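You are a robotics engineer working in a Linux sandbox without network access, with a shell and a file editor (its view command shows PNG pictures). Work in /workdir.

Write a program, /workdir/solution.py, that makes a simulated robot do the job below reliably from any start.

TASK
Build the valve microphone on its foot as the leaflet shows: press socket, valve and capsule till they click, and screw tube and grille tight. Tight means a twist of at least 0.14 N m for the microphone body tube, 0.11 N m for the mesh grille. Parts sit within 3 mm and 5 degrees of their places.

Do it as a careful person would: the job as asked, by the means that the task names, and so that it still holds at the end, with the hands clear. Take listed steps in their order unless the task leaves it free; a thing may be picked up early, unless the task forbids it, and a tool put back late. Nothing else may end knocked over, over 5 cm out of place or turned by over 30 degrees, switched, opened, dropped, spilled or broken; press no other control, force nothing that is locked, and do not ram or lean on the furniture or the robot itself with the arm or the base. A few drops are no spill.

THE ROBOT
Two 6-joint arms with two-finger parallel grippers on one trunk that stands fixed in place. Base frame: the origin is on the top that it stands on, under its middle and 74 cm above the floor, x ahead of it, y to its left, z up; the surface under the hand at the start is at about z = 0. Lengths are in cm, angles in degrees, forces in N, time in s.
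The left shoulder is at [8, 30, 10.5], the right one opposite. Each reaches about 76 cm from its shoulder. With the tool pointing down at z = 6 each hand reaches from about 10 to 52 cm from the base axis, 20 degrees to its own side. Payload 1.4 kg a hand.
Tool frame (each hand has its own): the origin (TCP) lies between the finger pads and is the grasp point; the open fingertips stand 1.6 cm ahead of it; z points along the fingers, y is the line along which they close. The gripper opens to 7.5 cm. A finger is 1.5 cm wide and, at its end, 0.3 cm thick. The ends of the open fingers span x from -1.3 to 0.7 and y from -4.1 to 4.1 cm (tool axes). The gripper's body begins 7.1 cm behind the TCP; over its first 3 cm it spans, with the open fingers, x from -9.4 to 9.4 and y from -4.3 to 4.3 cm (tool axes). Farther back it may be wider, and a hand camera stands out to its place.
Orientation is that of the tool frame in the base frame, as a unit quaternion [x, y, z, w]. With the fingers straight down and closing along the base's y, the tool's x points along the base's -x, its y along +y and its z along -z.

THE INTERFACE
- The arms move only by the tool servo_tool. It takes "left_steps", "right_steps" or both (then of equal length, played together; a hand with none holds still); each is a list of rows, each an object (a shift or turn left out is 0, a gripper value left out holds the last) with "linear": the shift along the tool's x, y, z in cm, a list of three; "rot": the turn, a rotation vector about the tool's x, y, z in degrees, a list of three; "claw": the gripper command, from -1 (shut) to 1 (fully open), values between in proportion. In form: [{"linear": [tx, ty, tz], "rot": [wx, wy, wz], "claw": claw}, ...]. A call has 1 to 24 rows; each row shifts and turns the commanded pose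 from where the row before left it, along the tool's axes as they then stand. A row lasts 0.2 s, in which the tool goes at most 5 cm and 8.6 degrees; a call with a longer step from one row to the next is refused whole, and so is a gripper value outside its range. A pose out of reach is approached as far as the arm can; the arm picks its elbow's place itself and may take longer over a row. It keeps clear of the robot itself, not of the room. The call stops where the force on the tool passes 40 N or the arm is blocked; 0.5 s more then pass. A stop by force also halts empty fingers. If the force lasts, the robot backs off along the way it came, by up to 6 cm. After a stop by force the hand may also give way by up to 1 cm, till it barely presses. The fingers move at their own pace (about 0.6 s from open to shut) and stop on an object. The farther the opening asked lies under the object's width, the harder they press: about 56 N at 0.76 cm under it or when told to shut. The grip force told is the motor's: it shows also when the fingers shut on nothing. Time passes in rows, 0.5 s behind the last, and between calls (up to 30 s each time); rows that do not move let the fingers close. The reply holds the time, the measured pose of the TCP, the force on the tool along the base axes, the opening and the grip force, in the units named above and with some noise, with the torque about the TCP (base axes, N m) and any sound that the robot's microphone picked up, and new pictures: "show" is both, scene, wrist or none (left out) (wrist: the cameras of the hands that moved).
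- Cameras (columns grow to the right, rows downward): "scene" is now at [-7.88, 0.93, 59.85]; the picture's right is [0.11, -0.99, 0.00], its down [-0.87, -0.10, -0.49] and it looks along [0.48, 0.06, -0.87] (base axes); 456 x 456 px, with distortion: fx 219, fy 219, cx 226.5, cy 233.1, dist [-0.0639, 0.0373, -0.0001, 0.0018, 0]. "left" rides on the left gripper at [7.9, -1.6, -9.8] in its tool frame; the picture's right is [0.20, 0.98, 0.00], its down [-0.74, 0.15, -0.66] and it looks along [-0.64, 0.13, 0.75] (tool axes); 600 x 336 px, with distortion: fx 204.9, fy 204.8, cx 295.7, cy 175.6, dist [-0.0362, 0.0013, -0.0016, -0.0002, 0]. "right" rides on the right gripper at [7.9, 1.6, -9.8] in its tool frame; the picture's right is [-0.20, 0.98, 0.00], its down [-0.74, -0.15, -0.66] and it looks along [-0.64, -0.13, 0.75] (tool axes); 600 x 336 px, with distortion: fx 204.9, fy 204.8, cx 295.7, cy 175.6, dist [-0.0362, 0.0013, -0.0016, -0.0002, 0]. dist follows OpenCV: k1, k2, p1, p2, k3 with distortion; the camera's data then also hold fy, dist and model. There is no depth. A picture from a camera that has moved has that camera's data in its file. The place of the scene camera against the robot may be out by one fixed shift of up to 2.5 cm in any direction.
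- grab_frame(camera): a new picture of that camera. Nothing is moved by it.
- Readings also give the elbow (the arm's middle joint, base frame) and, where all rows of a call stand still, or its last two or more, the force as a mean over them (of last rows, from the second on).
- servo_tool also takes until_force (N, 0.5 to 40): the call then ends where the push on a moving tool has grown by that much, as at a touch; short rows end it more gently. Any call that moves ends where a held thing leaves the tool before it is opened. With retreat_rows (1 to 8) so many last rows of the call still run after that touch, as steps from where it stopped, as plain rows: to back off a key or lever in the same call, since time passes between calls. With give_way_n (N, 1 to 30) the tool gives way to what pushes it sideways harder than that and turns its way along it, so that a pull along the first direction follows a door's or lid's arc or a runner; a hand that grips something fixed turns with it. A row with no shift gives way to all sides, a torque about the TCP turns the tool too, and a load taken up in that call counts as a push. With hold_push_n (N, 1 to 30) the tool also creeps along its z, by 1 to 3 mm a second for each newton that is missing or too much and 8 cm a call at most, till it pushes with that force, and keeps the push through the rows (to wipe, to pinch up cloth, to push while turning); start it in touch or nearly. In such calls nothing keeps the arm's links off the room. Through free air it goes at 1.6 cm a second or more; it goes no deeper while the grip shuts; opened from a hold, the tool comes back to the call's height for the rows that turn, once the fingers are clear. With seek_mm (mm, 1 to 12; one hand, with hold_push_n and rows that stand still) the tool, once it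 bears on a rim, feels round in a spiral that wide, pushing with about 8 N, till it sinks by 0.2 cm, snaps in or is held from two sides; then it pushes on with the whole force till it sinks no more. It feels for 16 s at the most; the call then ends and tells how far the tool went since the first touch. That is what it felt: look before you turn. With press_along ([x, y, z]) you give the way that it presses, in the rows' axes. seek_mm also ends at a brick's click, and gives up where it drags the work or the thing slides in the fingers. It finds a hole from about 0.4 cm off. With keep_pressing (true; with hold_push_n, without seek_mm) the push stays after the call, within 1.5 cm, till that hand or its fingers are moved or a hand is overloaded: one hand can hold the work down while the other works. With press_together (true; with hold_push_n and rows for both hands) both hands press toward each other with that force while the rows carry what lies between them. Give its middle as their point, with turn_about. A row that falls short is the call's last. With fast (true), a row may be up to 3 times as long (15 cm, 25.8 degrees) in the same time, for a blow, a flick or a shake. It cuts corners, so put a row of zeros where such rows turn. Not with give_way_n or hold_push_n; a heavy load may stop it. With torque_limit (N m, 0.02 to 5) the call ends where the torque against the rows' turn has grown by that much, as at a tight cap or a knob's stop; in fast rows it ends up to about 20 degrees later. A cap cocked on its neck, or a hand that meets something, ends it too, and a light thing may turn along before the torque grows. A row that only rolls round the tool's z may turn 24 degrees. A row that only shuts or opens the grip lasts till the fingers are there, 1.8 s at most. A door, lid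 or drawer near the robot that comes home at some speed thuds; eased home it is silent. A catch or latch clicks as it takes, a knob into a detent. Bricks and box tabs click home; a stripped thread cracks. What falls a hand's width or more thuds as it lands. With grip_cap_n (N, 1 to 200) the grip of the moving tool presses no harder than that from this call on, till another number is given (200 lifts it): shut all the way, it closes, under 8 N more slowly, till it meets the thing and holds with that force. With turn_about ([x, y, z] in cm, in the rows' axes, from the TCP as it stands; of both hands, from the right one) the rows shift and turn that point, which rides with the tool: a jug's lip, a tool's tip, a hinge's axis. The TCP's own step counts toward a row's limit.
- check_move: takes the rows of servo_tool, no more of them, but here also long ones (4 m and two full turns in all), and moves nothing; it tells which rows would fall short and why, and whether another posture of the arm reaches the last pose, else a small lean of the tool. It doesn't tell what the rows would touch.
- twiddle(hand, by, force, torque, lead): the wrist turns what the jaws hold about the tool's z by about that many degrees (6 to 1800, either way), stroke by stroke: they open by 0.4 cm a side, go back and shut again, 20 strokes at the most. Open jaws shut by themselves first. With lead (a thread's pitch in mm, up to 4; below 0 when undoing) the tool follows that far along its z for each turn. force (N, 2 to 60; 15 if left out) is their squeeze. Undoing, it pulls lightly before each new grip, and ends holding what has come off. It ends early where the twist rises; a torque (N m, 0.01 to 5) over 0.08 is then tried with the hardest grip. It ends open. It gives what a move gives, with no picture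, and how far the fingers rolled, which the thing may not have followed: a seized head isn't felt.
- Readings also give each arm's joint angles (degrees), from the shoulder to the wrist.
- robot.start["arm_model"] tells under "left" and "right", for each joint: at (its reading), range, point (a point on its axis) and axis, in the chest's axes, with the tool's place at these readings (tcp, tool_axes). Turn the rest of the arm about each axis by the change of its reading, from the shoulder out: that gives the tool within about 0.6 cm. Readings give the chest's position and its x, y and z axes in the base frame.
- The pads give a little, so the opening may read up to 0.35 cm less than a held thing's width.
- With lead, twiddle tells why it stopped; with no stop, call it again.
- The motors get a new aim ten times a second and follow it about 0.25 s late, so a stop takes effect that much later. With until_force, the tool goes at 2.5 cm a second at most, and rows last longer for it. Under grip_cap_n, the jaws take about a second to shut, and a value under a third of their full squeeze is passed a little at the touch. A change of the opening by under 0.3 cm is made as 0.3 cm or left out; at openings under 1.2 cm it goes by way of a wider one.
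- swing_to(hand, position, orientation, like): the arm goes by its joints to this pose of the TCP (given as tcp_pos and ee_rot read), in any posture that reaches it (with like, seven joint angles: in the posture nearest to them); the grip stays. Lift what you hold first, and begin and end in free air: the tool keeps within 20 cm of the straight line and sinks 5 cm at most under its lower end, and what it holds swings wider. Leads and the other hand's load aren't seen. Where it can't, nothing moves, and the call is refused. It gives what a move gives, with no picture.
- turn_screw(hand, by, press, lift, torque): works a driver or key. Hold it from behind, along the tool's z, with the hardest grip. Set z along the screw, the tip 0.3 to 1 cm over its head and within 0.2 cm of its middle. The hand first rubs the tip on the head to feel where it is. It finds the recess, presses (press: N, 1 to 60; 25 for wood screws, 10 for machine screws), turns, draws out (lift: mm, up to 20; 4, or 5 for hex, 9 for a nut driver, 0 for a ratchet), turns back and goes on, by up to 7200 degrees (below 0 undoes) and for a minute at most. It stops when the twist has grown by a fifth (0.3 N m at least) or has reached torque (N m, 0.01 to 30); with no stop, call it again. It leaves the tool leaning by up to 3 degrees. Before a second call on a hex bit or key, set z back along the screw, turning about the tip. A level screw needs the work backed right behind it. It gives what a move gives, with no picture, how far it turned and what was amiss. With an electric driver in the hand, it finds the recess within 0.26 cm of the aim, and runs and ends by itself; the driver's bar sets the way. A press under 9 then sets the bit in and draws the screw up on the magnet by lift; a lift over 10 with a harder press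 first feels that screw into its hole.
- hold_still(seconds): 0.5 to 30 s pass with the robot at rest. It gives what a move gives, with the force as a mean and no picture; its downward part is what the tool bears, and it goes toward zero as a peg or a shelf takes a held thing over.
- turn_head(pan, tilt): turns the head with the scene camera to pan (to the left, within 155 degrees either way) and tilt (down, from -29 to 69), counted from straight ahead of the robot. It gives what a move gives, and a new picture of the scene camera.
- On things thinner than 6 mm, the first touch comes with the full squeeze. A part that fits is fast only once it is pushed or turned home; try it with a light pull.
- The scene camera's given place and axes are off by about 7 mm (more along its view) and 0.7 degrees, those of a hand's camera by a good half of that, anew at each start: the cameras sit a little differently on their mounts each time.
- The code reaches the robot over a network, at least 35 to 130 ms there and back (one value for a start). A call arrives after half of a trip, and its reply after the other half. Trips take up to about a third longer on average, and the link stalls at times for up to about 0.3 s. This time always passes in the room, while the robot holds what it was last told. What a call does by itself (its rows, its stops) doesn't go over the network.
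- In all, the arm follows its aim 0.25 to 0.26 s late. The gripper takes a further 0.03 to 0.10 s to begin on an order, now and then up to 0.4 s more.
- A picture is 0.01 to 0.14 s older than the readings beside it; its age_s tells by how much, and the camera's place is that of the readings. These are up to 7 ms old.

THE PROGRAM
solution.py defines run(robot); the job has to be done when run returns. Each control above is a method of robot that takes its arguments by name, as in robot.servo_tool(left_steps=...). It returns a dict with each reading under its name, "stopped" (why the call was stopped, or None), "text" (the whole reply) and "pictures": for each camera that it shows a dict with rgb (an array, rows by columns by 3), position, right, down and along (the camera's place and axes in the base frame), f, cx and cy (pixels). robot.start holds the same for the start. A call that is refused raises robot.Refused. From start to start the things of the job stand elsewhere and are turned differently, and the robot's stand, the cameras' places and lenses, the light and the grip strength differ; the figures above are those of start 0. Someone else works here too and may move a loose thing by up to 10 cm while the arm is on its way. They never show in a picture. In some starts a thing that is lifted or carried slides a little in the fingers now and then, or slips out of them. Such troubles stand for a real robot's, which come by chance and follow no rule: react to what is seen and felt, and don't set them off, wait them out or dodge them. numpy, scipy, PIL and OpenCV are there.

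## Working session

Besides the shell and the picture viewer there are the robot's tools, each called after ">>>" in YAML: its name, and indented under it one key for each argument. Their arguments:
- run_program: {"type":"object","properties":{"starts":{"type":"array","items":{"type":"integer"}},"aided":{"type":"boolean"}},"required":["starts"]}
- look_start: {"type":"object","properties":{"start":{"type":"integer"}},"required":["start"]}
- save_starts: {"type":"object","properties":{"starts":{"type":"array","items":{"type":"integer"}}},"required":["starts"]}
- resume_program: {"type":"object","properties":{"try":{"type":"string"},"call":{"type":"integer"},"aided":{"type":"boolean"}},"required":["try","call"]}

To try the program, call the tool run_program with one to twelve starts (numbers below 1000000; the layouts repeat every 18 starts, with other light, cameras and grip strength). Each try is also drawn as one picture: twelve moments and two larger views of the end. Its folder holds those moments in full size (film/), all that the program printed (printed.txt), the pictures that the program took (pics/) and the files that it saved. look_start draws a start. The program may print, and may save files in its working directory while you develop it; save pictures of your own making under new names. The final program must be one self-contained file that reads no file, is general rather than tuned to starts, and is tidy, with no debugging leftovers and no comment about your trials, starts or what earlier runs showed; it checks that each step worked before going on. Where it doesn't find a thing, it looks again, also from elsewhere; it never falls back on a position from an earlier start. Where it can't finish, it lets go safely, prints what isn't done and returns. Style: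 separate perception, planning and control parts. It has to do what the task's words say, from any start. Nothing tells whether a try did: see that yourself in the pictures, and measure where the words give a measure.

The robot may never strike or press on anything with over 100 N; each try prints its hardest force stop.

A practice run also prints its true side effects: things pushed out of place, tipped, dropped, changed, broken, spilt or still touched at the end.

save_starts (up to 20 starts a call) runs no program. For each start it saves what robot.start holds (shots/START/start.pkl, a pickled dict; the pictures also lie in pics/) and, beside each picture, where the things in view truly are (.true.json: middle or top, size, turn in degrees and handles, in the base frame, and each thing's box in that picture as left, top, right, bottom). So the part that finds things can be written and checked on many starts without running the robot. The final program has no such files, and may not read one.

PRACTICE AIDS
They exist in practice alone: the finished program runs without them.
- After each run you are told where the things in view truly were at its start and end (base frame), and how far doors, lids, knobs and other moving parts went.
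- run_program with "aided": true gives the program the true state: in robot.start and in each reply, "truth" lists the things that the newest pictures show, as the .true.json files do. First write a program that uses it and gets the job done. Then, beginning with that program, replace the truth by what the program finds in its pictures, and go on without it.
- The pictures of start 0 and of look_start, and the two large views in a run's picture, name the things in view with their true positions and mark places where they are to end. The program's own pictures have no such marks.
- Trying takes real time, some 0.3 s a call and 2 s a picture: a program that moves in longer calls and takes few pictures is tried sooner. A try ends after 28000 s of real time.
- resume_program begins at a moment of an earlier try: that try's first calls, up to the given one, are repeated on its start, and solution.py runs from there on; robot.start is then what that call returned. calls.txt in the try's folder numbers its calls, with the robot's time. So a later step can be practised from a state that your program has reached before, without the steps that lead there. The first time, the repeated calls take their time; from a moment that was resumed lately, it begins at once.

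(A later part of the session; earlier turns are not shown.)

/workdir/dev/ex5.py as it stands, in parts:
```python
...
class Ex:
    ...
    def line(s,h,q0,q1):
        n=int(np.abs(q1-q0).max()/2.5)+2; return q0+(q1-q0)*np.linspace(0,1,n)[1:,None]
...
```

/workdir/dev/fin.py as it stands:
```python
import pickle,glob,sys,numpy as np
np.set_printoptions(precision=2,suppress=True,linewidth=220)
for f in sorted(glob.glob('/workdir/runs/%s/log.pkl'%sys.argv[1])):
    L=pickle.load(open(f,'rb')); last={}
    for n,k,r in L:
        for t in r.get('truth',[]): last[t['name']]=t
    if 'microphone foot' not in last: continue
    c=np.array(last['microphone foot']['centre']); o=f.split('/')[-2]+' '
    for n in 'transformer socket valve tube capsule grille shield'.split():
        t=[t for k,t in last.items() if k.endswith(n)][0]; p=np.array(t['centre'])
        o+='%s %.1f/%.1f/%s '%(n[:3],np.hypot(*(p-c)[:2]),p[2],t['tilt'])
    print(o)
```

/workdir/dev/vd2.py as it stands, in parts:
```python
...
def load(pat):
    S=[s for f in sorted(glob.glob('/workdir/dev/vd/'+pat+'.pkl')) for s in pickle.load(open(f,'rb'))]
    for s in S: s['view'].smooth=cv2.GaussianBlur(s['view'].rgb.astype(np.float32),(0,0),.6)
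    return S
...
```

```bash
cd /workdir/dev; cp -r src old/src_038; python fin.py '038*'; grep -n "TROUBLE" ../runs/038_start20[257]/steps.txt ../runs/038_start206/steps.txt ../runs/038_start214/steps.txt | cut -c13-150
```

```text
038_start200 tra 0.0/5.7/0 soc 0.0/7.3/0 val 0.0/10.2/0 tub 0.0/9.5/0 cap 0.0/14.9/0 gri 0.0/16.2/0 shi 0.1/17.6/0 
038_start201 tra 0.0/5.7/0 soc 0.0/7.3/0 val 0.0/10.2/0 tub 0.0/9.5/0 cap 0.0/14.9/0 gri 0.0/16.2/0 shi 0.1/17.6/0 
038_start202 tra 0.1/5.7/0 soc 0.1/7.3/0 val 0.1/10.2/0 tub 0.0/9.5/0 cap 0.0/14.9/0 gri 0.0/16.2/0 shi 0.1/17.6/0 
038_start203 tra 0.0/5.7/0 soc 0.0/7.3/0 val 0.0/10.2/0 tub 0.0/9.5/0 cap 0.0/14.9/0 gri 0.0/16.2/0 shi 0.1/17.6/0 
038_start204 tra 0.0/5.7/0 soc 0.0/7.3/0 val 0.0/10.2/0 tub 0.0/9.5/0 cap 0.0/14.9/0 gri 0.0/16.2/0 shi 0.1/17.6/0 
038_start205 tra 0.1/5.7/0 soc 0.1/7.3/0 val 0.0/10.2/0 tub 0.0/9.5/0 cap 0.0/14.9/0 gri 0.0/16.2/0 shi 0.1/17.6/0 
038_start206 tra 0.0/5.7/0 soc 0.0/7.3/0 val 0.0/10.2/0 tub 0.0/9.5/0 cap 0.0/14.9/0 gri 0.0/16.2/0 shi 0.1/17.6/0 
038_start207 tra 0.0/5.7/0 soc 0.0/7.3/0 val 0.0/10.2/0 tub 0.0/9.5/0 cap 0.0/14.9/0 gri 0.0/16.2/0 shi 0.1/17.6/0 
038_start208 tra 0.0/5.7/0 soc 0.0/7.3/0 val 0.0/10.2/0 tub 0.0/9.5/0 cap 0.0/14.9/0 gri 0.0/16.2/0 shi 0.1/17.6/0 
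038_start209 tra 0.1/5.7/0 soc 0.1/7.3/0 val 0.0/10.2/0 tub 0.0/9.5/0 cap 0.0/14.9/0 gri 0.0/16.2/0 shi 0.1/17.6/0 
038_start210 tra 0.1/5.7/0 soc 0.1/7.3/1 val 0.1/10.2/1 tub 0.0/9.5/0 cap 0.0/14.9/0 gri 0.0/16.2/0 shi 0.1/17.6/0 
038_start214 tra 0.0/5.7/0 soc 0.0/7.3/0 val 0.0/10.2/0 tub 0.0/9.5/0 cap 0.0/14.9/0 gri 0.0/16.2/0 shi 0.1/17.6/0 
start202/steps.txt:77: 157  315.2 TROUBLE valve the valve cannot be put down as it is held
start202/steps.txt:90: 176  357.8 TROUBLE valve the valve is not where it was
start202/steps.txt:129: 259  518.5 TROUBLE valve the left arm was stopped in row 3 (left hand): the held thing left the tool; the commande
start202/steps.txt:243: 670 1209.5 TROUBLE grille the left arm was kept from a pose
start202/steps.txt:248: 681 1225.0 TROUBLE grille the left arm was kept from a pose
start202/steps.txt:253: 691 1239.1 TROUBLE grille the left arm was kept from a pose
start202/steps.txt:258: 700 1252.1 TROUBLE grille the left arm was kept from a pose
start202/steps.txt:342:1033 1786.9 TROUBLE foam the foam has not gone in
start202/steps.txt:348:1035 1790.5 TROUBLE foam the left arm was stopped in row 4 (left hand): the held thing left the tool; the commanded
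start205/steps.txt:19:  35  103.7 TROUBLE transformer the left arm was stopped in row 6 (left hand): the held thing left the tool; the com
start205/steps.txt:146: 256  514.5 TROUBLE tube the left arm was kept from a pose
start205/steps.txt:149: 259  523.0 TROUBLE tube the left arm was stopped in row 2 (left hand): the arm was blocked; the commanded pose is 
start207/steps.txt:28:  43  137.7 TROUBLE transformer the tube is not where it was
start207/steps.txt:91: 155  327.3 TROUBLE valve the valve has not gone in
start207/steps.txt:111: 182  363.2 TROUBLE valve the valve has not gone in
start207/steps.txt:122: 194  380.3 TROUBLE valve the valve has not gone in
start207/steps.txt:153: 252  469.7 TROUBLE valve the left arm was stopped in row 2 (left hand): the held thing left the tool; the commande
start206/steps.txt:292: 907 1458.9 TROUBLE foam the foam has not gone in
start214/steps.txt:289: 848 1392.2 TROUBLE foam the foam has not gone in
```

```bash
cd /workdir/runs; sed -n '70,92p;116,140p' 038_start202/steps.txt | cut -c1-175 | sed 's/foo [^ ]*|//'; echo; sed -n '236,275p' 038_start202/steps.txt | cut -c1-150
```

```text
 144  299.3   look 22 l tub .57/.51|soc .66/.42|tra .32/.51|val .91/.38 val err [ 0.07 -0.05  0.04] tilt 89/90 sense 12.0 0s
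 149  304.8   look 23 l tub .57/.56|soc .57/.51|tra .51/.61|val .94/.36 val err [ 0.08 -0.06  0.06] tilt 89/90 sense 12.0 0s
 153  309.3 < close_in  err [ 0.08 -0.06  0.06] tilt 89/90 on foot [11.95  0.98 89.16] cpu 2
 157  315.2   look 24 l tub .62/.50|soc .65/.42|tra .25/.48|val* .50/.35 val err [-0.07 -0.02  0.21] tilt 89/90 sense 12.0 1s
 157  315.2 < take  err [-0.07 -0.02  0.21] tilt 89/90 on foot [11.82  3.2  88.56] cpu 3
 157  315.2 > lay_down valve
 157  315.2 > carry valve
 157  315.2 TROUBLE valve the valve cannot be put down as it is held
 157  315.2 > lay_down valve
 157  315.2 > carry valve
 158  323.1 < carry  err [0.06 0.03 0.21] tilt 91/92 on foot [17.01  2.78 90.87] cpu 0
 159  324.0   look 25 l foa .99/.69|gri .58/.51|soc .52/.43|tra .54/.42|val* .50/.40 val err [0.09 0.03 0.1 ] tilt 91/92 sense 12.0 0s
 162  327.5   look 26 l foa 1.00/.68|gri .60/.51|soc .51/.45|tra .56/.43|val* .50/.40 val err [0.09 0.04 0.07] tilt 90/91 sense 12.0 0s
 166  332.1 > let_go valve
 169  336.5   look 27 l foa .99/.76|gri .62/.53|soc .65/.48|tra .30/.34|val .89/.33 val err [ 0.16 -0.07 -0.01] tilt 90/90 sense 12.0 0s
 169  336.5 < let_go  err [ 0.16 -0.07 -0.01] tilt 90/90 on foot [16.98  0.91 89.92] cpu 0
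 169  336.5 < lay_down  err [ 0.16 -0.07 -0.01] tilt 90/90 on foot [16.98  0.91 89.92] cpu 1
 169  336.5 > take valve
 169  336.5 > close_in valve right score -0.7 pitch 56 open 4.05
 176  357.8   look 28 r foa .99/.75|gri .51/.51|val -.65/.02 val err [-0.05  0.3  -0.1 ] tilt 90/90 sense 0.0 1s CHANGED valve [-3.29  6.79  0.01] err [-0.05  0.3 
 176  357.8 TROUBLE valve the valve is not where it was
 176  357.8 > inspect valve
 182  381.1   look 29 l foa .98/.75|gri .65/.52|cap .87/.51|val .87/.31 val err [-0.26  0.55 -0.09] tilt 90/90 sense 3.0 1s CHANGED valve [-0.21  0.25  0.01] err [-0.26  0.55 
 222  462.3   bear 0.00 14N [0.24 5.91 0.37] 
 226  468.3   look 39 rl tub .75/.53|soc .60/.51|tra .34/.52|val* .50/.50 val err [ 0.12  0.09 -0.2 ] tilt 1/1 sense 9.0 1s
 226  468.3 > let_go valve
 229  473.4   look 40 rl tub .93/.58|soc .72/.52|tra .36/.49|val .24/.41 val err [ 0.06  0.09 -0.17] tilt 2/0 sense 3.0 1s
 229  473.4 < let_go  err [ 0.06  0.09 -0.17] tilt 2/0 on foot [0.06 6.56 1.96] cpu 1
 229  473.4 < insert  err [ 0.06  0.09 -0.17] tilt 2/0 on foot [0.06 6.56 1.96] cpu 6
 229  473.4 > press_home valve
 229  473.4 > close_in valve left score -0.7 pitch 8 open 0.9
 235  488.4   look 41 l tub .98/.49|foa .98/.73|gri .62/.53|soc .98/.47|val .65/.45 val err [ 0.08  0.08 -0.15] tilt 1/0 sense 3.2 1s
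 240  494.2   look 42 l tub .97/.46|foa .98/.73|gri .64/.54|soc .98/.45|val .65/.44 val err [ 0.08  0.08 -0.14] tilt 1/0 sense 2.7 0s
 245  499.9   look 43 l tub .98/.47|foa .98/.74|gri .65/.53|soc .99/.47|val .70/.42 val err [ 0.07  0.08 -0.14] tilt 1/0 sense 2.0 0s
 249  504.3   look 44 l tub .98/.45|foa .98/.76|gri .67/.54|soc 1.00/.47|val .68/.42 val err [ 0.06  0.09 -0.15] tilt 1/0 sense 0.9 0s
 249  504.3 < close_in  err [ 0.06  0.09 -0.15] tilt 1/0 on foot [0.02 6.57 1.49] cpu 2
 259  518.5 TROUBLE valve the left arm was stopped in row 3 (left hand): the held thing left the tool; the commanded pose is now the measured one
 259  518.5 > take tube
 259  518.5 > close_in tube right score -0.6 pitch -56 open 6.66
 266  543.6   look 45 r tub .92/.56|cap .48/.52 tub err [-0.03  0.15 -0.06] tilt 90/90 1s
 268  546.1   look 46 r tub .87/.53|cap .48/.50 tub err [-0.05  0.19 -0.07] tilt 90/90 0s
 270  549.2   look 47 r tub .95/.55|cap .32/.46 tub err [-0.07  0.16 -0.07] tilt 90/90 0s
 274  553.9   look 48 r tub .92/.55|cap .21/.45 tub err [-0.04  0.14 -0.07] tilt 90/90 0s
 274  553.9 < close_in  err [-0.04  0.14 -0.07] tilt 90/90 on foot [20.78  2.35 89.95] cpu 2
 278  560.2   look 49 r tub* .96/.53|cap .36/.45 tub err [-0.13  0.14 -0.02] tilt 90/90 1s
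 278  560.2 < take  err [-0.13  0.14 -0.02] tilt 90/90 on foot [20.89  4.78 89.77] cpu 3
 278  560.2 > lay_down tube
 278  560.2 > carry tube

 659 1184.3   look 89 rl foo .94/.60 gri err [ 0.19 -0.12 -0.01] tilt 0/0 1s
 659 1184.3 < let_go  err [ 0.12 -0.01  0.01] tilt 0/0 on foot [ 0.06 12.64  0.15] cpu 1
 659 1184.3 < insert  err [ 0.12 -0.01  0.01] tilt 0/0 on foot [ 0.06 12.64  0.15] cpu 4
 659 1184.3 > take grille
 659 1184.3 > close_in grille left score -0.4 pitch 32 open 6.66
 666 1203.9   look 90 l foa .99/.67|gri .64/.55 gri err [ 0.21 -0.04 -0.02] tilt 0/0 1s
 669 1207.8   look 91 l foa .98/.69|gri .61/.56 gri err [ 0.19 -0.03 -0.01] tilt 0/0 0s
 670 1209.5 TROUBLE grille the left arm was kept from a pose
 670 1209.5 > take grille
 670 1209.5 > close_in grille left score -0.4 pitch 32 open 6.66
 675 1216.7   look 92 l foa .99/.67|gri .63/.56 gri err [ 0.2  -0.02 -0.  ] tilt 0/0 1s
 680 1222.9   look 93 l foa 1.00/.69|gri .65/.56 gri err [ 0.2  -0.02 -0.01] tilt 0/0 0s
 681 1225.0 TROUBLE grille the left arm was kept from a pose
 681 1225.0 > take grille
 681 1225.0 > close_in grille left score -0.6 pitch 32 open 6.66
 686 1232.8   look 94 l foa .99/.68|gri .65/.56 gri err [ 0.21 -0.02 -0.  ] tilt 0/0 1s
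 690 1237.4   look 95 l foa .99/.68|gri .63/.56 gri err [ 0.2  -0.01 -0.01] tilt 0/0 0s
 691 1239.1 TROUBLE grille the left arm was kept from a pose
 691 1239.1 > take grille
 691 1239.1 > close_in grille left score -0.8 pitch 32 open 6.66
 696 1246.4   look 96 l foa .99/.66|gri .63/.55 gri err [ 0.2  -0.01 -0.  ] tilt 0/0 1s
 699 1250.1   look 97 l foa .98/.68|gri .63/.56 gri err [ 0.21 -0.03 -0.01] tilt 0/0 0s
 700 1252.1 TROUBLE grille the left arm was kept from a pose
 700 1252.1 > take grille
 700 1252.1 > close_in grille left score -0.9 pitch 40 open 6.66
 705 1260.5   look 98 l foa 1.00/.72|gri .55/.51 gri err [ 0.18 -0.01 -0.  ] tilt 0/0 1s
 707 1263.2   look 99 l foa .99/.73|gri .54/.54 gri err [ 0.2  -0.01  0.  ] tilt 0/0 0s
 710 1267.1   look 100 l foa .99/.70|gri .58/.53 gri err [ 0.2   0.01 -0.  ] tilt 0/0 0s
 715 1272.8   look 101 l foa 1.00/.72|gri .61/.54 gri err [ 0.21 -0.   -0.  ] tilt 1/0 0s
 719 1277.2 < close_in  err [ 0.21 -0.   -0.  ] tilt 1/0 on foot [31.13 -0.17  0.79] cpu 2
 723 1283.1   look 102 l foa .99/.68|gri* .65/.50 gri err [ 0.2  -0.05  0.06] tilt 1/1 0s
 723 1283.1 < take  err [ 0.2  -0.05  0.06] tilt 1/1 on foot [30.94  1.8   0.41] cpu 2
 723 1283.1 > carry grille
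 726 1291.6 < carry  err [ 0.01  0.14 -0.11] tilt 1/0 on foot [ 0.22 16.48  0.4 ] cpu 1
 726 1291.6 > insert grille
 726 1291.6 > watch grille
 727 1297.3 < watch  err [ 0.09  0.07 -0.11] tilt 1/0 on foot [ 0.21 16.47  0.44] cpu 0
 727 1297.3 > line_up grille
 728 1298.2   look 103 lr foa .93/.73|gri* .34/.52 gri err [ 0.15 -0.05 -0.  ] tilt 1/0 1s
 731 1302.5   look 104 lr foa .94/.72|gri* .36/.51 gri err [ 0.14 -0.    0.04] tilt 0/0 1s
```

```bash
cd /workdir/runs; sed -n '332,362p' 038_start202/steps.txt | cut -c1-175; echo; sed -n '283,312p' 038_start206/steps.txt | cut -c1-175; echo;  sed -n '280,300p' 038_start214/steps.txt | cut -c1-175
```

```text
1013 1757.2   look 130 lr foa* .73/.72 foa err [ 0.09 -0.06 -0.07] tilt 1/1 1s
1018 1763.7   look 131 lr foa* .89/.72 foa err [ 0.11 -0.04 -0.  ] tilt 0/1 1s
1018 1763.7 < line_up  err [ 0.11 -0.04 -0.  ] tilt 0/1 on foot [ 0.28 17.75  0.42] cpu 2
1019 1765.6 > line_up foam
1020 1766.4   look 132 lr foa* .91/.71 foa err [ 0.06 -0.1   0.02] tilt 1/1 1s
1027 1777.8   look 133 lr foa* .88/.72 foa err [ 0.12 -0.04 -0.06] tilt 1/1 1s
1027 1777.8 < line_up  err [ 0.12 -0.04 -0.06] tilt 1/1 on foot [ 0.21 17.4   0.55] cpu 1
1030 1783.3   bear 0.50 3N [ 0.24 15.73  1.52] stops so far: 1
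1031 1784.6   bear 0.50 3N [ 0.21 15.69  1.37] stops so far: 1
1033 1786.9   look 134 lr foa* .90/.67 foa err [ 0.06 -0.02 -0.05] tilt 2/2 0s
1033 1786.9 TROUBLE foam the foam has not gone in
1033 1786.9 > insert foam
1033 1786.9 > watch foam
1033 1786.9 < watch  err [ 0.06 -0.02 -0.05] tilt 2/2 on foot [ 0.03 16.12  1.6 ] cpu 0
1033 1786.9 > line_up foam
1034 1788.2   look 135 lr foa* .87/.72 foa err [ 0.05 -0.01 -0.03] tilt 3/2 1s
1035 1790.5 TROUBLE foam the left arm was stopped in row 4 (left hand): the held thing left the tool; the commanded pose is now the measured one
1035 1790.5 > insert foam
1035 1790.5 > watch foam
1035 1790.5 < watch  err [ 0.04 -0.01  0.13] tilt 1/3 on foot [ 0.27 17.3   0.5 ] cpu 0
1035 1790.5 > line_up foam
1036 1791.3   look 136 lr foa* .83/.71 foa err [ 0.15 -0.02  0.01] tilt 2/3 1s
1041 1797.4   look 137 lr foa* .85/.74 foa err [ 0.08 -0.06 -0.08] tilt 0/1 0s
1041 1797.4 < line_up  err [ 0.08 -0.06 -0.08] tilt 0/1 on foot [ 0.03 17.78  0.51] cpu 2
1042 1799.2 > line_up foam
1043 1800.2   look 138 lr foa* .90/.72 foa err [ 0.09 -0.03  0.02] tilt 1/1 1s
1047 1806.8   look 139 lr foa* .85/.75 foa err [ 0.1  -0.02 -0.01] tilt 1/0 0s
1047 1806.8 < line_up  err [ 0.1  -0.02 -0.01] tilt 1/0 on foot [ 0.17 17.45  0.44] cpu 1
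1050 1812.6   bear 0.50 3N [ 0.11 14.6   0.46] stops so far: 1
1051 1814.0   bear 0.50 3N [ 0.04 13.81  0.72] stops so far: 1
1053 1816.1   look 140 lr foa* .72/.19 foa err [ 0.05 -0.07  0.03] tilt 6/5 1s

 888 1430.8   look 110 rl foa* .73/.64 foa err [-0.01  0.08  0.  ] tilt 0/0 1s
 893 1437.2   look 111 rl foa* .74/.65 foa err [ 0.03  0.07 -0.01] tilt 1/0 1s
 893 1437.2 < line_up  err [ 0.03  0.07 -0.01] tilt 1/0 on foot [ 0.24 17.75  0.29] cpu 2
 894 1439.0 > line_up foam
 895 1439.8   look 112 rl foa* .77/.65 foa err [ 0.03  0.09 -0.01] tilt 1/0 1s
 902 1451.1   look 113 rl foa* .86/.65 foa err [ 0.03 -0.01  0.  ] tilt 0/0 1s
 902 1451.1 < line_up  err [ 0.03 -0.01  0.  ] tilt 0/0 on foot [ 0.23 17.16  0.16] cpu 2
 905 1456.7   bear 0.50 3N [ 0.39 15.88  1.57] 
 907 1458.9   look 114 rl foa* .81/.35 foa err [-0.03  0.01 -0.  ] tilt 7/6 2s
 907 1458.9 TROUBLE foam the foam has not gone in
 907 1458.9 > insert foam
 907 1458.9 > watch foam
 907 1458.9 < watch  err [-0.03  0.01 -0.  ] tilt 7/6 on foot [ 0.15 16.18  7.08] cpu 0
 907 1458.9 > line_up foam
 908 1461.4   look 115 rl foa* .82/.63 foa err [-0.02  0.01  0.01] tilt 7/6 1s
 917 1474.6   look 116 rl foa* .82/.59 foa err [-0.01 -0.04 -0.  ] tilt 0/2 1s
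 917 1474.6 < line_up  err [-0.01 -0.04 -0.  ] tilt 0/2 on foot [ 0.1  17.06  0.58] cpu 2
 920 1479.8   bear 0.50 3N [ 0.27 14.54  0.72] 
 921 1481.2   bear 0.50 3N [ 0.25 14.38  0.76] 
 922 1482.4   bear 0.50 3N [ 0.25 14.37  0.76] 
 924 1484.5   look 117 rl foa* .87/.28 foa err [ 0.02 -0.02  0.  ] tilt 9/8 1s
 924 1484.5 > let_go foam
 927 1490.7   look 118 rl foa .96/.72 foa err [0.01 0.   0.04] tilt 8/7 1s
 927 1490.7 < let_go  err [0.01 0.   0.04] tilt 8/7 on foot [ 0.2  14.62  7.81] cpu 1
 927 1490.7 < insert  err [0.01 0.   0.04] tilt 8/7 on foot [ 0.2  14.62  7.81] cpu 4
 927 1490.7 > press_home foam
 927 1490.7 > close_in foam left score -1.4 pitch 24 open 1.0
 934 1509.8   look 119 l foa .91/.70 foa err [-0.01  0.03  0.01] tilt 8/7 0s
 936 1512.0   look 120 l foa .90/.72 foa err [-0.01  0.04  0.01] tilt 7/7 0s
 940 1516.5   look 121 l foa .93/.70 foa err [-0.01  0.03  0.01] tilt 7/7 0s

 838 1377.5   look 106 lr foa* .93/.70 foa err [ 0.02  0.02 -0.01] tilt 1/0 1s
 838 1377.5 < line_up  err [ 0.02  0.02 -0.01] tilt 1/0 on foot [ 0.08 17.61  0.63] cpu 2
 839 1379.5 > line_up foam
 840 1380.2   look 107 lr foa* .94/.73 foa err [0.03 0.09 0.01] tilt 1/1 1s
 842 1383.7   look 108 lr foa* .93/.72 foa err [ 0.07 -0.01 -0.02] tilt 0/1 1s
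 842 1383.7 < line_up  err [ 0.07 -0.01 -0.02] tilt 0/1 on foot [ 0.1  17.5   0.59] cpu 2
 845 1388.8   bear 0.50 3N [ 0.58 14.81  1.74] 
 846 1390.0   bear 0.50 3N [ 0.57 14.8   1.72] 
 848 1392.2   look 109 lr foa* .93/.23 foa err [ 0.05  0.06 -0.02] tilt 12/11 2s
 848 1392.2 TROUBLE foam the foam has not gone in
 848 1392.2 > insert foam
 848 1392.2 > watch foam
 848 1392.2 < watch  err [ 0.05  0.06 -0.02] tilt 12/11 on foot [ 0.17 15.15 11.78] cpu 0
 848 1392.2 > line_up foam
 849 1394.9   look 110 lr foa* .97/.72 foa err [ 0.05  0.05 -0.03] tilt 12/11 1s
 854 1402.6   look 111 lr foa* .95/.68 foa err [ 0.03  0.09 -0.03] tilt 0/0 1s
 854 1402.6 < line_up  err [ 0.03  0.09 -0.03] tilt 0/0 on foot [ 0.18 17.07  0.38] cpu 2
 857 1407.4   bear 0.26 3N [ 0.17 13.66  0.45] 
 859 1409.5   look 112 lr foa* .95/.70 foa err [0.07 0.02 0.06] tilt 0/1 1s
 859 1409.5 > let_go foam
 862 1414.8   look 113 lr foa .97/.75 foa err [ 0.06 -0.    0.04] tilt 0/0 1s
```

```bash
cd /workdir/runs; sed -n '140,156p' 038_start205/steps.txt | cut -c1-175; cd ../dev; cat lg.py; python lg.py 038_start205 253 261 | cut -c1-260; sed -n '78,156p' ../runs/038_start207/steps.txt | cut -c1-170 | sed 's/ [a-z][a-z][a-z] [-.0-9]*\/[^*]*|val/ val/'
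```

```text
 250  499.7 > let_go tube
 253  505.0   look 50 l foo .87/.53|tub .73/.72|soc .63/.58|val .63/.55 tub err [-0.02  0.12 -0.06] tilt 0/0 0s
 253  505.0 < let_go  err [-0.02  0.12 -0.06] tilt 0/0 on foot [14.25  0.03  0.3 ] cpu 1
 253  505.0 < lay_down  err [-0.02  0.12 -0.06] tilt 0/0 on foot [14.25  0.03  0.3 ] cpu 2
 253  505.0 > take tube
 253  505.0 > close_in tube left score -0.4 pitch 32 open 6.66
 256  514.5 TROUBLE tube the left arm was kept from a pose
 256  514.5 > take tube
 256  514.5 > close_in tube left score -0.3 pitch 32 open 6.66
 259  523.0 TROUBLE tube the left arm was stopped in row 2 (left hand): the arm was blocked; the commanded pose is now the measured one
 259  523.0 > take tube
 259  523.0 > close_in tube right score -0.3 pitch 32 open 6.66
 267  546.2   look 51 r foo .87/.49|tub .81/.59|gri .60/.54|soc 1.00/.44|tra .30/.50|val .57/.45 tub err [ 0.06  0.05 -0.06] tilt 0/0 1s
 268  548.0   look 52 r foo .84/.49|tub .84/.58|gri .58/.53|soc 1.00/.43|tra .31/.50|val .70/.46 tub err [ 0.08  0.05 -0.06] tilt 0/0 0s
 270  551.0   look 53 r foo .84/.44|tub .84/.60|gri .57/.55|soc .88/.43|tra -.13/.26|val .19/.41 tub err [ 0.06  0.04 -0.06] tilt 0/0 0s
 275  556.7   look 54 r foo .87/.45|tub .83/.57|gri .50/.56|soc .92/.47|tra .09/.40|val .13/.39 tub err [ 0.06  0.03 -0.06] tilt 0/0 0s
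 277  559.1 < close_in  err [ 0.06  0.03 -0.06] tilt 0/0 on foot [14.31  0.01  0.32] cpu 3
import sys,pickle,numpy as np
np.set_printoptions(precision=2,suppress=True,linewidth=220)
run,a,b=sys.argv[1],int(sys.argv[2]),int(sys.argv[3]); names=sys.argv[4:] 
L=pickle.load(open(f'/workdir/runs/{run}/log.pkl','rb'))
for k in range(a,min(b+1,len(L))):
    n,kw,r=L[k]; h='left' if 'left_steps' in kw else 'right'
    rows=kw.get(h+'_steps',[])
    ex=' / '.join(l for l in r['text'].split('\n') if not l.startswith(('left','right','time','chest','head','stops')))
    tr=' '.join('%s %s t%s'%(t['name'].split()[-1][:4],np.array(t['centre']),t['tilt']) for t in r.get('truth',[]) if any(x in t['name'] for x in names))
    print(k,h[0],len(rows),'cl' if any('claw' in x for x in rows) else '','sh' if kw.get('show') else '',np.array(r[h+'_tcp_pos']),'q',np.round(np.array(r[h+'_joint angles'])[[0,1,3,4,5,6]],1),'F',np.round(r[h+'_wrist_force']),'w',r[h+'_width'],r[h+'_finger_force'],tr,ex[:90])
253 l 1  sh [37.21 -9.4  14.87] q [ 69.6  51.7  45.5  83.5 139.4 -92.6] F [-1.  3. -2.] w 5.97 0.0  
254 l 3   [37.39 -9.27 15.81] q [ 69.3  51.8  43.1  85.3 139.4 -93. ] F [-2.  6. -2.] w 5.97 0.0  
255 l 2 cl  [37.37 -9.23 16.14] q [ 69.3  51.9  42.2  86.2 139.3 -93.1] F [-3.  6. -2.] w 6.67 0.1  
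256 l 24   [28.33  9.63 57.87] q [ 70.5  10.2  11.1  82.1 131.2 -94.3] F [-0. -0.  1.] w 6.67 0.1  
257 l 2 cl  [28.32  9.63 57.88] q [ 70.5  10.2  11.1  82.  131.2 -94.4] F [ 1.  0. -0.] w 6.67 0.1  
258 l 24   [ 37.13 -10.43  12.67] q [55.8 61.2 11.  87.2 98.3 -8.1] F [ 4. -8.  7.] w 6.67 0.1  
259 l 4   [ 37.06 -10.41   9.36] q [55.2 64.2 12.5 86.6 96.8 -5.6] F [ 2. -1. -3.] w 6.67 0.1  stopped in row 2 (left hand): the arm was blocked; the commanded pose is now the measured 
260 l 8   [ 37.26 -12.46  10.16] q [56.3 63.6 12.4 82.5 96.3 -7.4] F [ 2. -4.  4.] w 6.67 0.0  
261 l 14   [40.88 -4.57 29.48] q [46.5 41.9 11.  83.  93.8 -5.8] F [ 1. -1. -2.] w 6.67 0.1  
 128  281.4 > carry valve
 130  286.6 < carry  err [ 0.04 -0.04 -0.17] tilt 1/6 on foot [0.18 8.54 0.37] cpu 0
 130  286.6 > insert valve
 130  286.6 > watch valve
 132  293.7 < watch  err [ 0.04 -0.   -0.24] tilt 1/6 on foot [0.22 8.57 0.41] cpu 0
 132  293.7 > line_up valve
 133  294.5   look 24 rl val* .50/.46 val err [-0.02 -0.04 -0.16] tilt 1/6 sense 12.0 1s
 146  314.7   look 25 rl val* .50/.46 val err [ 0.03 -0.03 -0.09] tilt 1/5 sense 12.0 1s
 150  321.0   look 26 rl val* .50/.46 val err [ 0.   -0.09 -0.16] tilt 1/5 sense 12.0 1s
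 150  321.0 < line_up  err [ 0.   -0.09 -0.16] tilt 1/5 on foot [0.07 7.35 0.95] cpu 3
 152  324.1   bear 0.43 3N [0.24 6.93 0.65] 
 153  325.3   bear 0.23 3N [0.24 6.93 0.25] 
 155  327.3   look 27 rl val* .50/.44 val err [-0.04 -0.02 -0.16] tilt 0/6 sense 12.0 1s
 155  327.3 TROUBLE valve the valve has not gone in
 155  327.3 > insert valve
 155  327.3 > watch valve
 155  327.3 < watch  err [-0.04 -0.02 -0.16] tilt 0/6 on foot [0.23 6.96 0.19] cpu 0
 155  327.3 > line_up valve
 156  328.9   look 28 rl val* .50/.44 val err [-0.04 -0.02 -0.16] tilt 0/6 sense 12.0 1s
 165  341.4   look 29 rl val* .50/.45 val err [ 0.04 -0.   -0.13] tilt 1/5 sense 12.0 1s
 165  341.4 < line_up  err [ 0.04 -0.   -0.13] tilt 1/5 on foot [0.03 7.49 0.77] cpu 2
 167  344.6   bear 0.37 3N [0.18 6.91 0.12] 
 168  345.8   bear 0.21 3N [0.18 6.91 0.12] 
 170  347.8   look 30 rl val* .50/.45 val err [-0.04 -0.03 -0.09] tilt 0/6 sense 12.0 1s
 171  349.8   bear 0.00 8N [0.24 6.81 0.34] 
 172  351.0   bear 0.00 11N [0.26 6.76 0.44] 
 173  352.1   bear 0.00 14N [0.28 6.68 0.56] 
 174  353.3   bear 0.00 17N [0.4  6.58 0.78] 
 175  354.6   bear 0.00 19N [0.43 6.5  0.77] 
 176  355.8   bear 0.00 22N [0.46 6.16 1.  ] 
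 177  356.9   bear 0.00 25N [0.04 5.75 0.36] 
 178  358.1   bear 0.00 28N [0.14 5.29 0.61] 
 182  363.2   look 31 rl val* .50/.42 val err [-0.01  0.02 -0.19] tilt 2/8 sense 12.0 1s
 182  363.2 TROUBLE valve the valve has not gone in
 182  363.2 > insert valve
 182  363.2 > watch valve
 182  363.2 < watch  err [-0.01  0.02 -0.19] tilt 2/8 on foot [0.53 6.62 2.26] cpu 0
 182  363.2 > line_up valve
 183  364.8   look 32 rl val* .50/.42 val err [-0.01  0.03 -0.19] tilt 2/8 sense 12.0 1s
 187  370.0   look 33 rl val* .50/.43 val err [-0.01 -0.03 -0.08] tilt 1/10 sense 12.0 1s
 190  374.8   look 34 rl val* .50/.46 val err [-0.03 -0.06 -0.1 ] tilt 1/11 sense 12.0 1s
 190  374.8 < line_up  err [-0.03 -0.06 -0.1 ] tilt 1/11 on foot [0.13 7.41 0.18] cpu 3
 192  378.4   bear 0.24 3N [0.21 6.89 0.3 ] 
 194  380.3   look 35 rl val* .50/.44 val err [-0.04 -0.04 -0.13] tilt 0/10 sense 12.0 1s
 194  380.3 TROUBLE valve the valve has not gone in
 194  380.3 > insert valve
 194  380.3 > watch valve
 194  380.3 < watch  err [-0.04 -0.04 -0.13] tilt 0/10 on foot [0.16 6.98 0.46] cpu 0
 194  380.3 > line_up valve
 195  381.9   look 36 rl val* .50/.44 val err [-0.04 -0.04 -0.13] tilt 0/10 sense 12.0 1s
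 205  395.9   look 37 rl val* .50/.45 val err [-0.1  -0.12 -0.04] tilt 1/10 sense 12.0 1s
 211  405.1   look 38 rl val* .50/.46 val err [-0.06 -0.04 -0.04] tilt 1/10 sense 12.0 1s
 211  405.1 < line_up  err [-0.06 -0.04 -0.04] tilt 1/10 on foot [0.14 7.37 0.23] cpu 3
 213  408.4   bear 0.19 3N [0.28 6.63 0.39] 
 215  410.4   look 39 rl val* .50/.43 val err [-0.05 -0.07 -0.14] tilt 1/10 sense 12.0 1s
 216  412.4   bear 0.00 8N [0.22 6.52 0.7 ] 
 217  413.5   bear 0.00 11N [0.18 6.43 0.56] 
 218  414.7   bear 0.00 14N [0.14 6.27 0.57] 
 219  415.9   bear 0.00 17N [0.11 6.21 0.55] 
 220  417.1   bear 0.00 19N [0.04 6.12 0.46] 
 221  418.2   bear 0.00 22N [0.04 5.93 0.37] 
 222  419.4   bear 0.00 25N [0.18 5.5  0.6 ] 
 223  420.6   bear 0.00 28N [0.12 5.37 0.42] 
 227  425.7   look 40 rl val* .50/.43 val err [-0.04  0.03 -0.15] tilt 2/8 sense 12.0 1s
 227  425.7 > let_go valve
 230  431.0   look 41 rl val .78/.37 val err [ 0.08  0.09 -0.17] tilt 0/1 sense 6.0 1s
 230  431.0 < let_go  err [ 0.08  0.09 -0.17] tilt 0/1 on foot [0.17 6.53 0.9 ] cpu 1
 230  431.0 < insert  err [ 0.08  0.09 -0.17] tilt 0/1 on foot [0.17 6.53 0.9 ] cpu 5
 230  431.0 > press_home valve
 230  431.0 > close_in valve left score -0.6 pitch -0 open 0.9
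 237  450.2   look 42 l val .44/.57 val err [ 0.05  0.06 -0.18] tilt 0/1 sense 7.5 1s
 239  452.7   look 43 l val .42/.56 val err [ 0.05  0.04 -0.19] tilt 0/1 sense 10.3 0s
 241  455.1   look 44 l val .35/.53 val err [ 0.04  0.03 -0.21] tilt 0/1 sense 12.0 0s
 244  458.6   look 45 l val .38/.54 val err [ 0.04  0.02 -0.2 ] tilt 1/1 sense 12.0 0s
 244  458.6 < close_in  err [ 0.04  0.02 -0.2 ] tilt 1/1 on foot [0.09 6.5  0.92] cpu 2
 252  469.7 TROUBLE valve the left arm was stopped in row 2 (left hand): the held thing left the tool; the commanded pose is now the measured one
 252  469.7 > take tube
 252  469.7 > close_in tube right score -0.4 pitch 96 open 6.66
 258  488.7   look 46 r foo .81/.47|tub .91/.56|soc .93/.42|cap .92/.49 tub err [ 0.03 -0.02 -0.06] tilt 90/90 1s
```

```bash
cd /workdir/dev; cat src/d_arm.py | sed -n 1,114p; cat dm.py; python dm.py 038_start207 "[22,23,24,26,33,37]" 300; sed -n '62,78p' ../runs/038_start207/steps.txt | cut -c1-170
```

```text
# ======================================================================================================
# Planning: the arms' reach
# ======================================================================================================

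MIDDLE_POSTURE = np.array([0.0, 0, 105, 60, 90, 0])
BACKLASH = np.array([0.19, 0.04, 0.02, 0.05, 0.1, 0.11])


class Arm:
    """One arm's joints and links. Its errors (joint zeros, joint gains, base pose, tool pose) are learnt from looks."""

    def __init__(self, model, chest):
        self.real = [i for i, axis in enumerate(model["axis"]) if norm(axis) > 0.5]
        self.home = np.array(model["at"])[self.real]
        self.limits = np.array(model["range"])[self.real]
        self.limits[1:5] = self.limits[1:5].clip([[-26], [-180], [-180], [15]], [[180], [144], [180], [165]])
        self.points = np.array(model["point"])[self.real] + chest
        self.axes = unit(np.array(model["axis"])[self.real])
        self.tool = pose(np.array(model["tcp"]) + chest, nearest_rotation(np.array(model["tool_axes"]).T))
        self.side = np.sign(self.points[0, 1])
        self.base = self.points[0] * [1, 1, 0]
        self._cross = np.array([cross_matrix(axis) for axis in self.axes])
        shoulder, elbow, wrist, knuckle = self.points[1:5]
        outward = unit(wrist - elbow)
        links = [(1, shoulder + s * (elbow - shoulder), 4.5) for s in np.linspace(0.5, 1, 4)]
        links += [(2, elbow + s * (wrist - elbow) + 2.5 * (1 - s) * np.cross(outward, Y), 5.5 - 1.5 * s)
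                  for s in np.linspace(0, 1, 7)]
        links += [(3, (wrist + knuckle) / 2 + [2, 0, 0], 3.2), (3, knuckle + [1.5, 0, 0], 3.5)]
        self._links = [np.array(column) for column in zip(*links)]
        self.set_errors(np.zeros(24))
        root = np.diag(np.r_[0.4, 0.4, 0.4, 2.8, 1.8, 2.8, [0.002] * 6, [0.4] * 3, [0.55] * 3, [0.1] * 3, [0.3] * 3])
        root[12:15, :6] = -self.jacobians(self.home)[1][0, :3] @ root[:6, :6]
        self.covariance = root @ root.T

    def set_errors(self, errors):
        self.errors = errors
        self._base_error = nudged(pose(self.base), errors[12:18]) @ pose(-self.base)
        self._tool = self.tool @ nudged(np.eye(4), errors[18:])

    def error_twists(self, q):
        """The tool's twist for a unit of each error."""
        tools, J = self.jacobians(q)
        base = np.eye(6)
        base[:3, 3:] = -np.radians(cross_matrix(tools[0, :3, 3] - self.base))
        return np.hstack([J[0], J[0] * (q - MIDDLE_POSTURE), base, np.kron(np.eye(2), tools[0, :3, :3])])

    def _motions(self, q):
        """For each posture and joint, the motion of what follows that joint from the home posture."""
        q = np.atleast_2d(q)
        angles = np.radians(q + self.errors[:6] + self.errors[6:12] * (q - MIDDLE_POSTURE) - self.home)[..., None, None]
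        R = np.eye(3) + np.sin(angles) * self._cross + (1 - np.cos(angles)) * (self._cross @ self._cross)
        T = np.tile(np.eye(4), (len(R), 6, 1, 1))
        T[..., :3, :3] = R
        T[..., :3, 3] = self.points - np.einsum("njab,jb->nja", R, self.points)
        T[:, 0] = self._base_error @ T[:, 0]
        for joint in range(1, 6):
            T[:, joint] = T[:, joint - 1] @ T[:, joint]
        return T

    def forward(self, q):
        tools = self._motions(q)[:, 5] @ self._tool
        return tools if np.ndim(q) > 1 else tools[0]

    def jacobians(self, q):
        """The tool's poses and their twists for a degree of each joint."""
        T = self._motions(q)
        tools = T[:, 5] @ self._tool
        axes = np.einsum("njab,jb->nja", T[..., :3, :3], self.axes)
        points = np.einsum("njab,jb->nja", T[..., :3, :3], self.points) + T[..., :3, 3]
        linear = np.radians(np.cross(axes, tools[:, None, :3, 3] - points))
        return tools, np.concatenate([linear, axes], -1).transpose(0, 2, 1)

    def inverse(self, targets, seed=None):
        """Postures for a stack of tool poses, and the least room to a joint limit (negative if out of reach)."""
        targets = np.asarray(targets).reshape(-1, 4, 4)
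        q = np.array(np.broadcast_to(self._seed(targets) if seed is None else seed, (len(targets), 6)))
        scale, misses = np.array([1, 1, 1, 0.25, 0.25, 0.25]), np.ones(len(q))
        for _ in range(30):
            busy = np.flatnonzero(misses > 1e-3)
            if not len(busy):
                break
            tools, J = self.jacobians(q[busy])
            turn = rotvec(targets[busy, :3, :3] @ tools[:, :3, :3].transpose(0, 2, 1))
            error = np.hstack([targets[busy, :3, 3] - tools[:, :3, 3], turn]) * scale
            misses[busy] = np.abs(error).max(1)
            J = J * scale[:, None]
            Jt = J.transpose(0, 2, 1)
            step = np.linalg.solve(Jt @ J + 2e-4 * np.eye(6), Jt @ error[..., None])[..., 0]
            q[busy] += step * np.minimum(1, 25 / np.abs(step).max(1, keepdims=True).clip(1e-9))
            q[:, 5] = (q[:, 5] + 180) % 360 - 180
            q[:, :5] = q[:, :5].clip(self.limits[:5, 0] - 12, self.limits[:5, 1] + 12)
        return q, np.where(misses < 0.02, self.room(q), -90.0)

    def _seed(self, targets):
        q = np.tile([0.0, 10, 95, 60, 90, 0], (len(targets), 1))
        wrists = targets[:, :3, 3] - 4.4 * targets[:, :3, 0] - 16 * targets[:, :3, 2] - self.base
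        q[:, 0] = np.degrees(np.arctan2(wrists[:, 1], wrists[:, 0])) * self.axes[0, 2]
        return q

    def room(self, q):
        return np.minimum(q - self.limits[:, 0], self.limits[:, 1] - q).min(-1)

    def balls(self, q):
        """Balls that cover the links and the gripper's body: middles for each posture, and radii."""
        joints, middles, radii = self._links
        T = self._motions(q)
        links = np.einsum("nkab,kb->nka", T[:, joints, :3, :3], middles) + T[..., :3, 3][:, joints]
        body = np.vstack([HAND_BALLS, CAMERA_BALL * [1, self.side, 1, 1]])
        return np.concatenate([links, carried(T[:, 5] @ self._tool, body[:, :3])], 1), np.r_[radii, body[:, 3]]


def finger_points(width):
    finger = FINGER_POINTS + [0, width / 2, 0]
    return np.vstack([finger, finger * [1, -1, 1]])
import sys,glob,cv2,numpy as np
d=glob.glob('/workdir/runs/'+sys.argv[1])[0]; n=int(sys.argv[3]) if len(sys.argv)>3 else 300; cols=1200//n; ims=[]
for k in eval(sys.argv[2]):
    im=cv2.imread(f'{d}/d/{k:03d}.jpg'); ims+=[cv2.resize(im[:,a:a+400],(n,n),interpolation=cv2.INTER_AREA) for a in range(0,im.shape[1],400)]
M=np.zeros(((len(ims)+cols-1)//cols*n,min(cols,len(ims))*n,3),np.uint8)
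for k,i in enumerate(ims): M[k//cols*n:k//cols*n+n,k%cols*n:k%cols*n+n]=i
cv2.imwrite('/tmp/a.png',M)
 101  238.2   bear 0.00 11N [0.01 5.34 0.51] 
 102  239.3   bear 0.00 13N [0.02 5.04 0.29] heard: snap
 103  240.5   bear 0.00 16N [0.03 4.96 0.24] 
 105  243.0 > let_go socket
 108  247.0   look 18 lr foo .92/.53|foa .99/.66|gri .39/.54|soc .96/.59|cap .89/.59|val .77/.41 val err [ 0.07  0.07 -0.16] tilt 1/0 sense 12.0 1s
 108  247.0 < let_go  err [ 0.08  0.02 -0.06] tilt 0/0 on foot [0.06 5.21 0.06] cpu 1
 108  247.0 < insert  err [ 0.08  0.02 -0.06] tilt 0/0 on foot [0.06 5.21 0.06] cpu 4
 108  247.0 > take valve
 108  247.0 > close_in valve right score -0.4 pitch 24 open 4.05
 113  261.7   look 19 r foo .84/.44|soc .76/.56|val .55/.35 val err [ 0.03  0.07 -0.16] tilt 1/0 sense 12.0 1s
 114  263.3   look 20 r foo .83/.45|soc .78/.56|val .56/.32 val err [ 0.02  0.06 -0.15] tilt 1/0 sense 12.0 0s
 116  266.3   look 21 r foo .81/.43|soc .79/.56|val .51/.32 val err [ 0.04  0.1  -0.15] tilt 1/0 sense 12.0 0s
 121  271.7   look 22 r foo .85/.38|soc .68/.49|val .46/.34 val err [-0.02 -0.04 -0.14] tilt 0/0 sense 12.0 0s
 125  276.4 < close_in  err [-0.02 -0.04 -0.14] tilt 0/0 on foot [11.5  -0.07  0.58] cpu 2
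 128  281.4   look 23 r foo .82/.40|soc .76/.56|val* .50/.44 val err [ 0.07 -0.02 -0.12] tilt 6/0 sense 12.0 1s
 128  281.4 < take  err [ 0.07 -0.02 -0.12] tilt 6/0 on foot [11.66  2.86  6.13] cpu 3
 128  281.4 > carry valve
```

View /tmp/a.png

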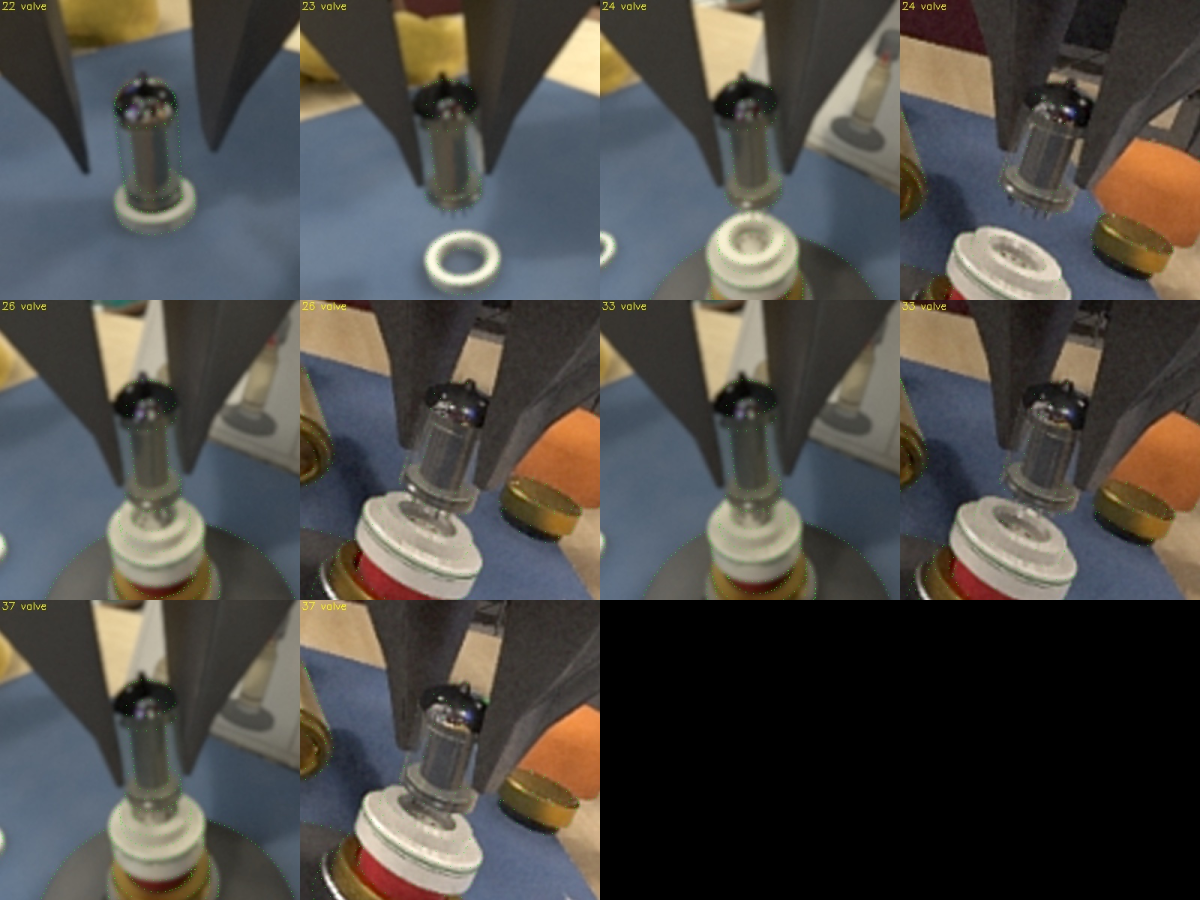

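```bash
cd /workdir/dev; cat > tk.py <<'E'
import glob,re,sys,collections,numpy as np
take=collections.defaultdict(list); line=collections.defaultdict(list)
for f in sorted(sum([glob.glob('/workdir/runs/%s/steps.txt'%g) for g in sys.argv[1:]],[])):
    name=None
    for l in open(f):
        m=re.search(r'> (take|line_up) (\w+)',l)
        if m: name=m.group(2)
        m=re.search(r'< (close_in|take|line_up) .*tilt (\d+)/(\d+)',l)
        if m:
            e,t=int(m.group(2)),int(m.group(3))
            if m.group(1)=='close_in': before=(e,t)
            elif m.group(1)=='take': take[name].append((abs(e-t),abs(before[0]-before[1]),abs(t-before[1])))
            else: line[name].append(t)
for n in take:
    a=np.array(take[n]); print(n,len(a),'est err after',np.bincount(a[:,0].clip(0,9)),'before',np.bincount(a[:,1].clip(0,9)),'true change',np.bincount(a[:,2].clip(0,9)),'lined up true',np.bincount(np.clip(line[n],0,12)))
E
python tk.py '038*' '034*' '037*'; python - <<'E'
import pickle,numpy as np
s=pickle.load(open('/workdir/runs/038_start205/log.pkl','rb'))[0][2]; print(s['arm_model']['left']['range'])
E
```

```text
transformer 33 est err after [15 15  0  1  0  1  0  0  0  1] before [27  4  1  0  0  0  0  0  0  1] true change [16 16  1] lined up true [ 9 19  0  0  0  0  0  0  0  0  0  0  1]
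socket 25 est err after [17  8] before [23  2] true change [18  7] lined up true [ 4 17  3]
valve 38 est err after [ 3 12  9  7  2  2  1  0  0  2] before [30  6  1  0  0  1] true change [30  7  0  1] lined up true [1 9 8 4 0 3 0 0 0 0 1 1]
tube 37 est err after [26 11] before [37] true change [21 15  1] lined up true [34 35]
capsule 24 est err after [16  7  1] before [20  2  2] true change [17  6  0  1] lined up true [ 8 13  3]
grille 25 est err after [18  4  2  1] before [20  5] true change [13 12] lined up true [11 28  2  1  0  0  0  0  0  0  0  0  2]
foam 23 est err after [9 9 5] before [ 8 15] true change [16  7] lined up true [15 19  6]
[[-148.0, 173.0], [-88.0, 118.0], [0.0, 0.0], [2.0, 175.0], [-88.0, 88.0], [2.0, 178.0], [-118.0, 118.0]]
```

```bash
cd /workdir/dev; cat > el.py <<'E'
import glob,pickle,sys,numpy as np
np.set_printoptions(precision=1,suppress=True,linewidth=200)
for f in sorted(sum([glob.glob('/workdir/runs/%s/log.pkl'%g) for g in sys.argv[1:]],[])):
    L=pickle.load(open(f,'rb')); o=[]
    Q=np.array([[l[2][h+'_joint angles'] for h in('left','right')] for l in L]); sh=np.array([bool(l[1].get('show')) for l in L])
    bad=[(k,'L' if 'left_steps' in l[1] else 'R',np.array(l[2][('left' if 'left_steps' in l[1] else 'right')+'_joint angles'])[[0,1,3,4,5,6]],np.array(l[2][('left' if 'left_steps' in l[1] else 'right')+'_tcp_pos'])) for k,l in enumerate(L) if 'out of reach' in l[2].get('text','') or 'blocked' in str(l[2].get('stopped'))]
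    print(f.split('/')[-2],'min elbow %.0f, at looks %.0f'%(Q[:,:,3].min(),Q[sh][:,:,3].min()),'max z %.0f'%max(max(l[2]['left_tcp_pos'][2],l[2]['right_tcp_pos'][2]) for l in L),*bad[:2])
E
python el.py '038*' '034*' '037*'; python - <<'E'
import pickle
L=pickle.load(open('/workdir/runs/038_start202/log.pkl','rb'))
print([l for l in L[670][2]['text'].split('\n') if 'reach' in l])
L=pickle.load(open('/workdir/runs/038_start205/log.pkl','rb'))
print([l for l in L[256][2]['text'].split('\n') if 'reach' in l],[l for l in L[258][2]['text'].split('\n') if 'reach' in l])
E
```

```text
034_start73 min elbow 34, at looks 47 max z 41
034_start74 min elbow 43, at looks 43 max z 37
034_start75 min elbow 48, at looks 48 max z 32
034_start78 min elbow 41, at looks 52 max z 40
034_start81 min elbow 18, at looks 30 max z 56 (1125, 'R', array([ 42.5,   8.2, 117.9, -24.3,  33.2, -10.5]), array([30.1, 10.3, 19.3])) (1615, 'R', array([ 62.9,  48.6,  22.8,  59.1, 108. ,  18.3]), array([36. , 20.2, 22.9]))
034_start82 min elbow 42, at looks 42 max z 41
034_start85 min elbow 32, at looks 32 max z 32
034_start86 min elbow 37, at looks 55 max z 36
034_start88 min elbow 40, at looks 50 max z 40
034_start89 min elbow 36, at looks 36 max z 43
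037_start110 min elbow 62, at looks 62 max z 38
037_start112 min elbow 18, at looks 29 max z 46 (542, 'R', array([ 55.8,  -2.3, 123.1,   8.4,  93.5,   2.4]), array([29.7,  3.4, 11. ]))
037_start113 min elbow 55, at looks 58 max z 40
037_start124 min elbow 63, at looks 63 max z 42
038_start200 min elbow 42, at looks 42 max z 35
038_start201 min elbow 50, at looks 50 max z 37
038_start202 min elbow 18, at looks 18 max z 43 (223, 'R', array([ 63.8,  -1.7, 126.6,   1.8, 117.5,  19.1]), array([29.6,  3.5, 10.8])) (670, 'L', array([ 78.1,  40.4,  66.3,  34.7,  84.1, -11.8]), array([ 16.8, -24.9,   7.8]))
038_start203 min elbow 43, at looks 43 max z 44 (204, 'R', array([ 57.6,  10.8, 106.4,  11.6,  86.8,  -1.7]), array([30.7, 10.5, 12.1]))
038_start204 min elbow 57, at looks 65 max z 39
038_start205 min elbow 11, at looks 42 max z 58 (256, 'L', array([ 70.5,  10.2,  11.1,  82.1, 131.2, -94.3]), array([28.3,  9.6, 57.9])) (259, 'L', array([55.2, 64.2, 12.5, 86.6, 96.8, -5.6]), array([ 37.1, -10.4,   9.4]))
038_start206 min elbow 36, at looks 36 max z 48
038_start207 min elbow 34, at looks 34 max z 36
038_start208 min elbow 42, at looks 42 max z 45
038_start209 min elbow 47, at looks 47 max z 30
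038_start210 min elbow 51, at looks 53 max z 37
038_start214 min elbow 22, at looks 22 max z 39
['left hand out of reach, approached as far as the arm can: row 4 (row 4: the arm would meet the other arm; short by 0.4 cm and 0.0 degrees)']
["left hand out of reach, approached as far as the arm can: row 23 (row 23: the arm can't take that pose from this posture; short by 1.2 cm and 2.0 degrees)"] []
```

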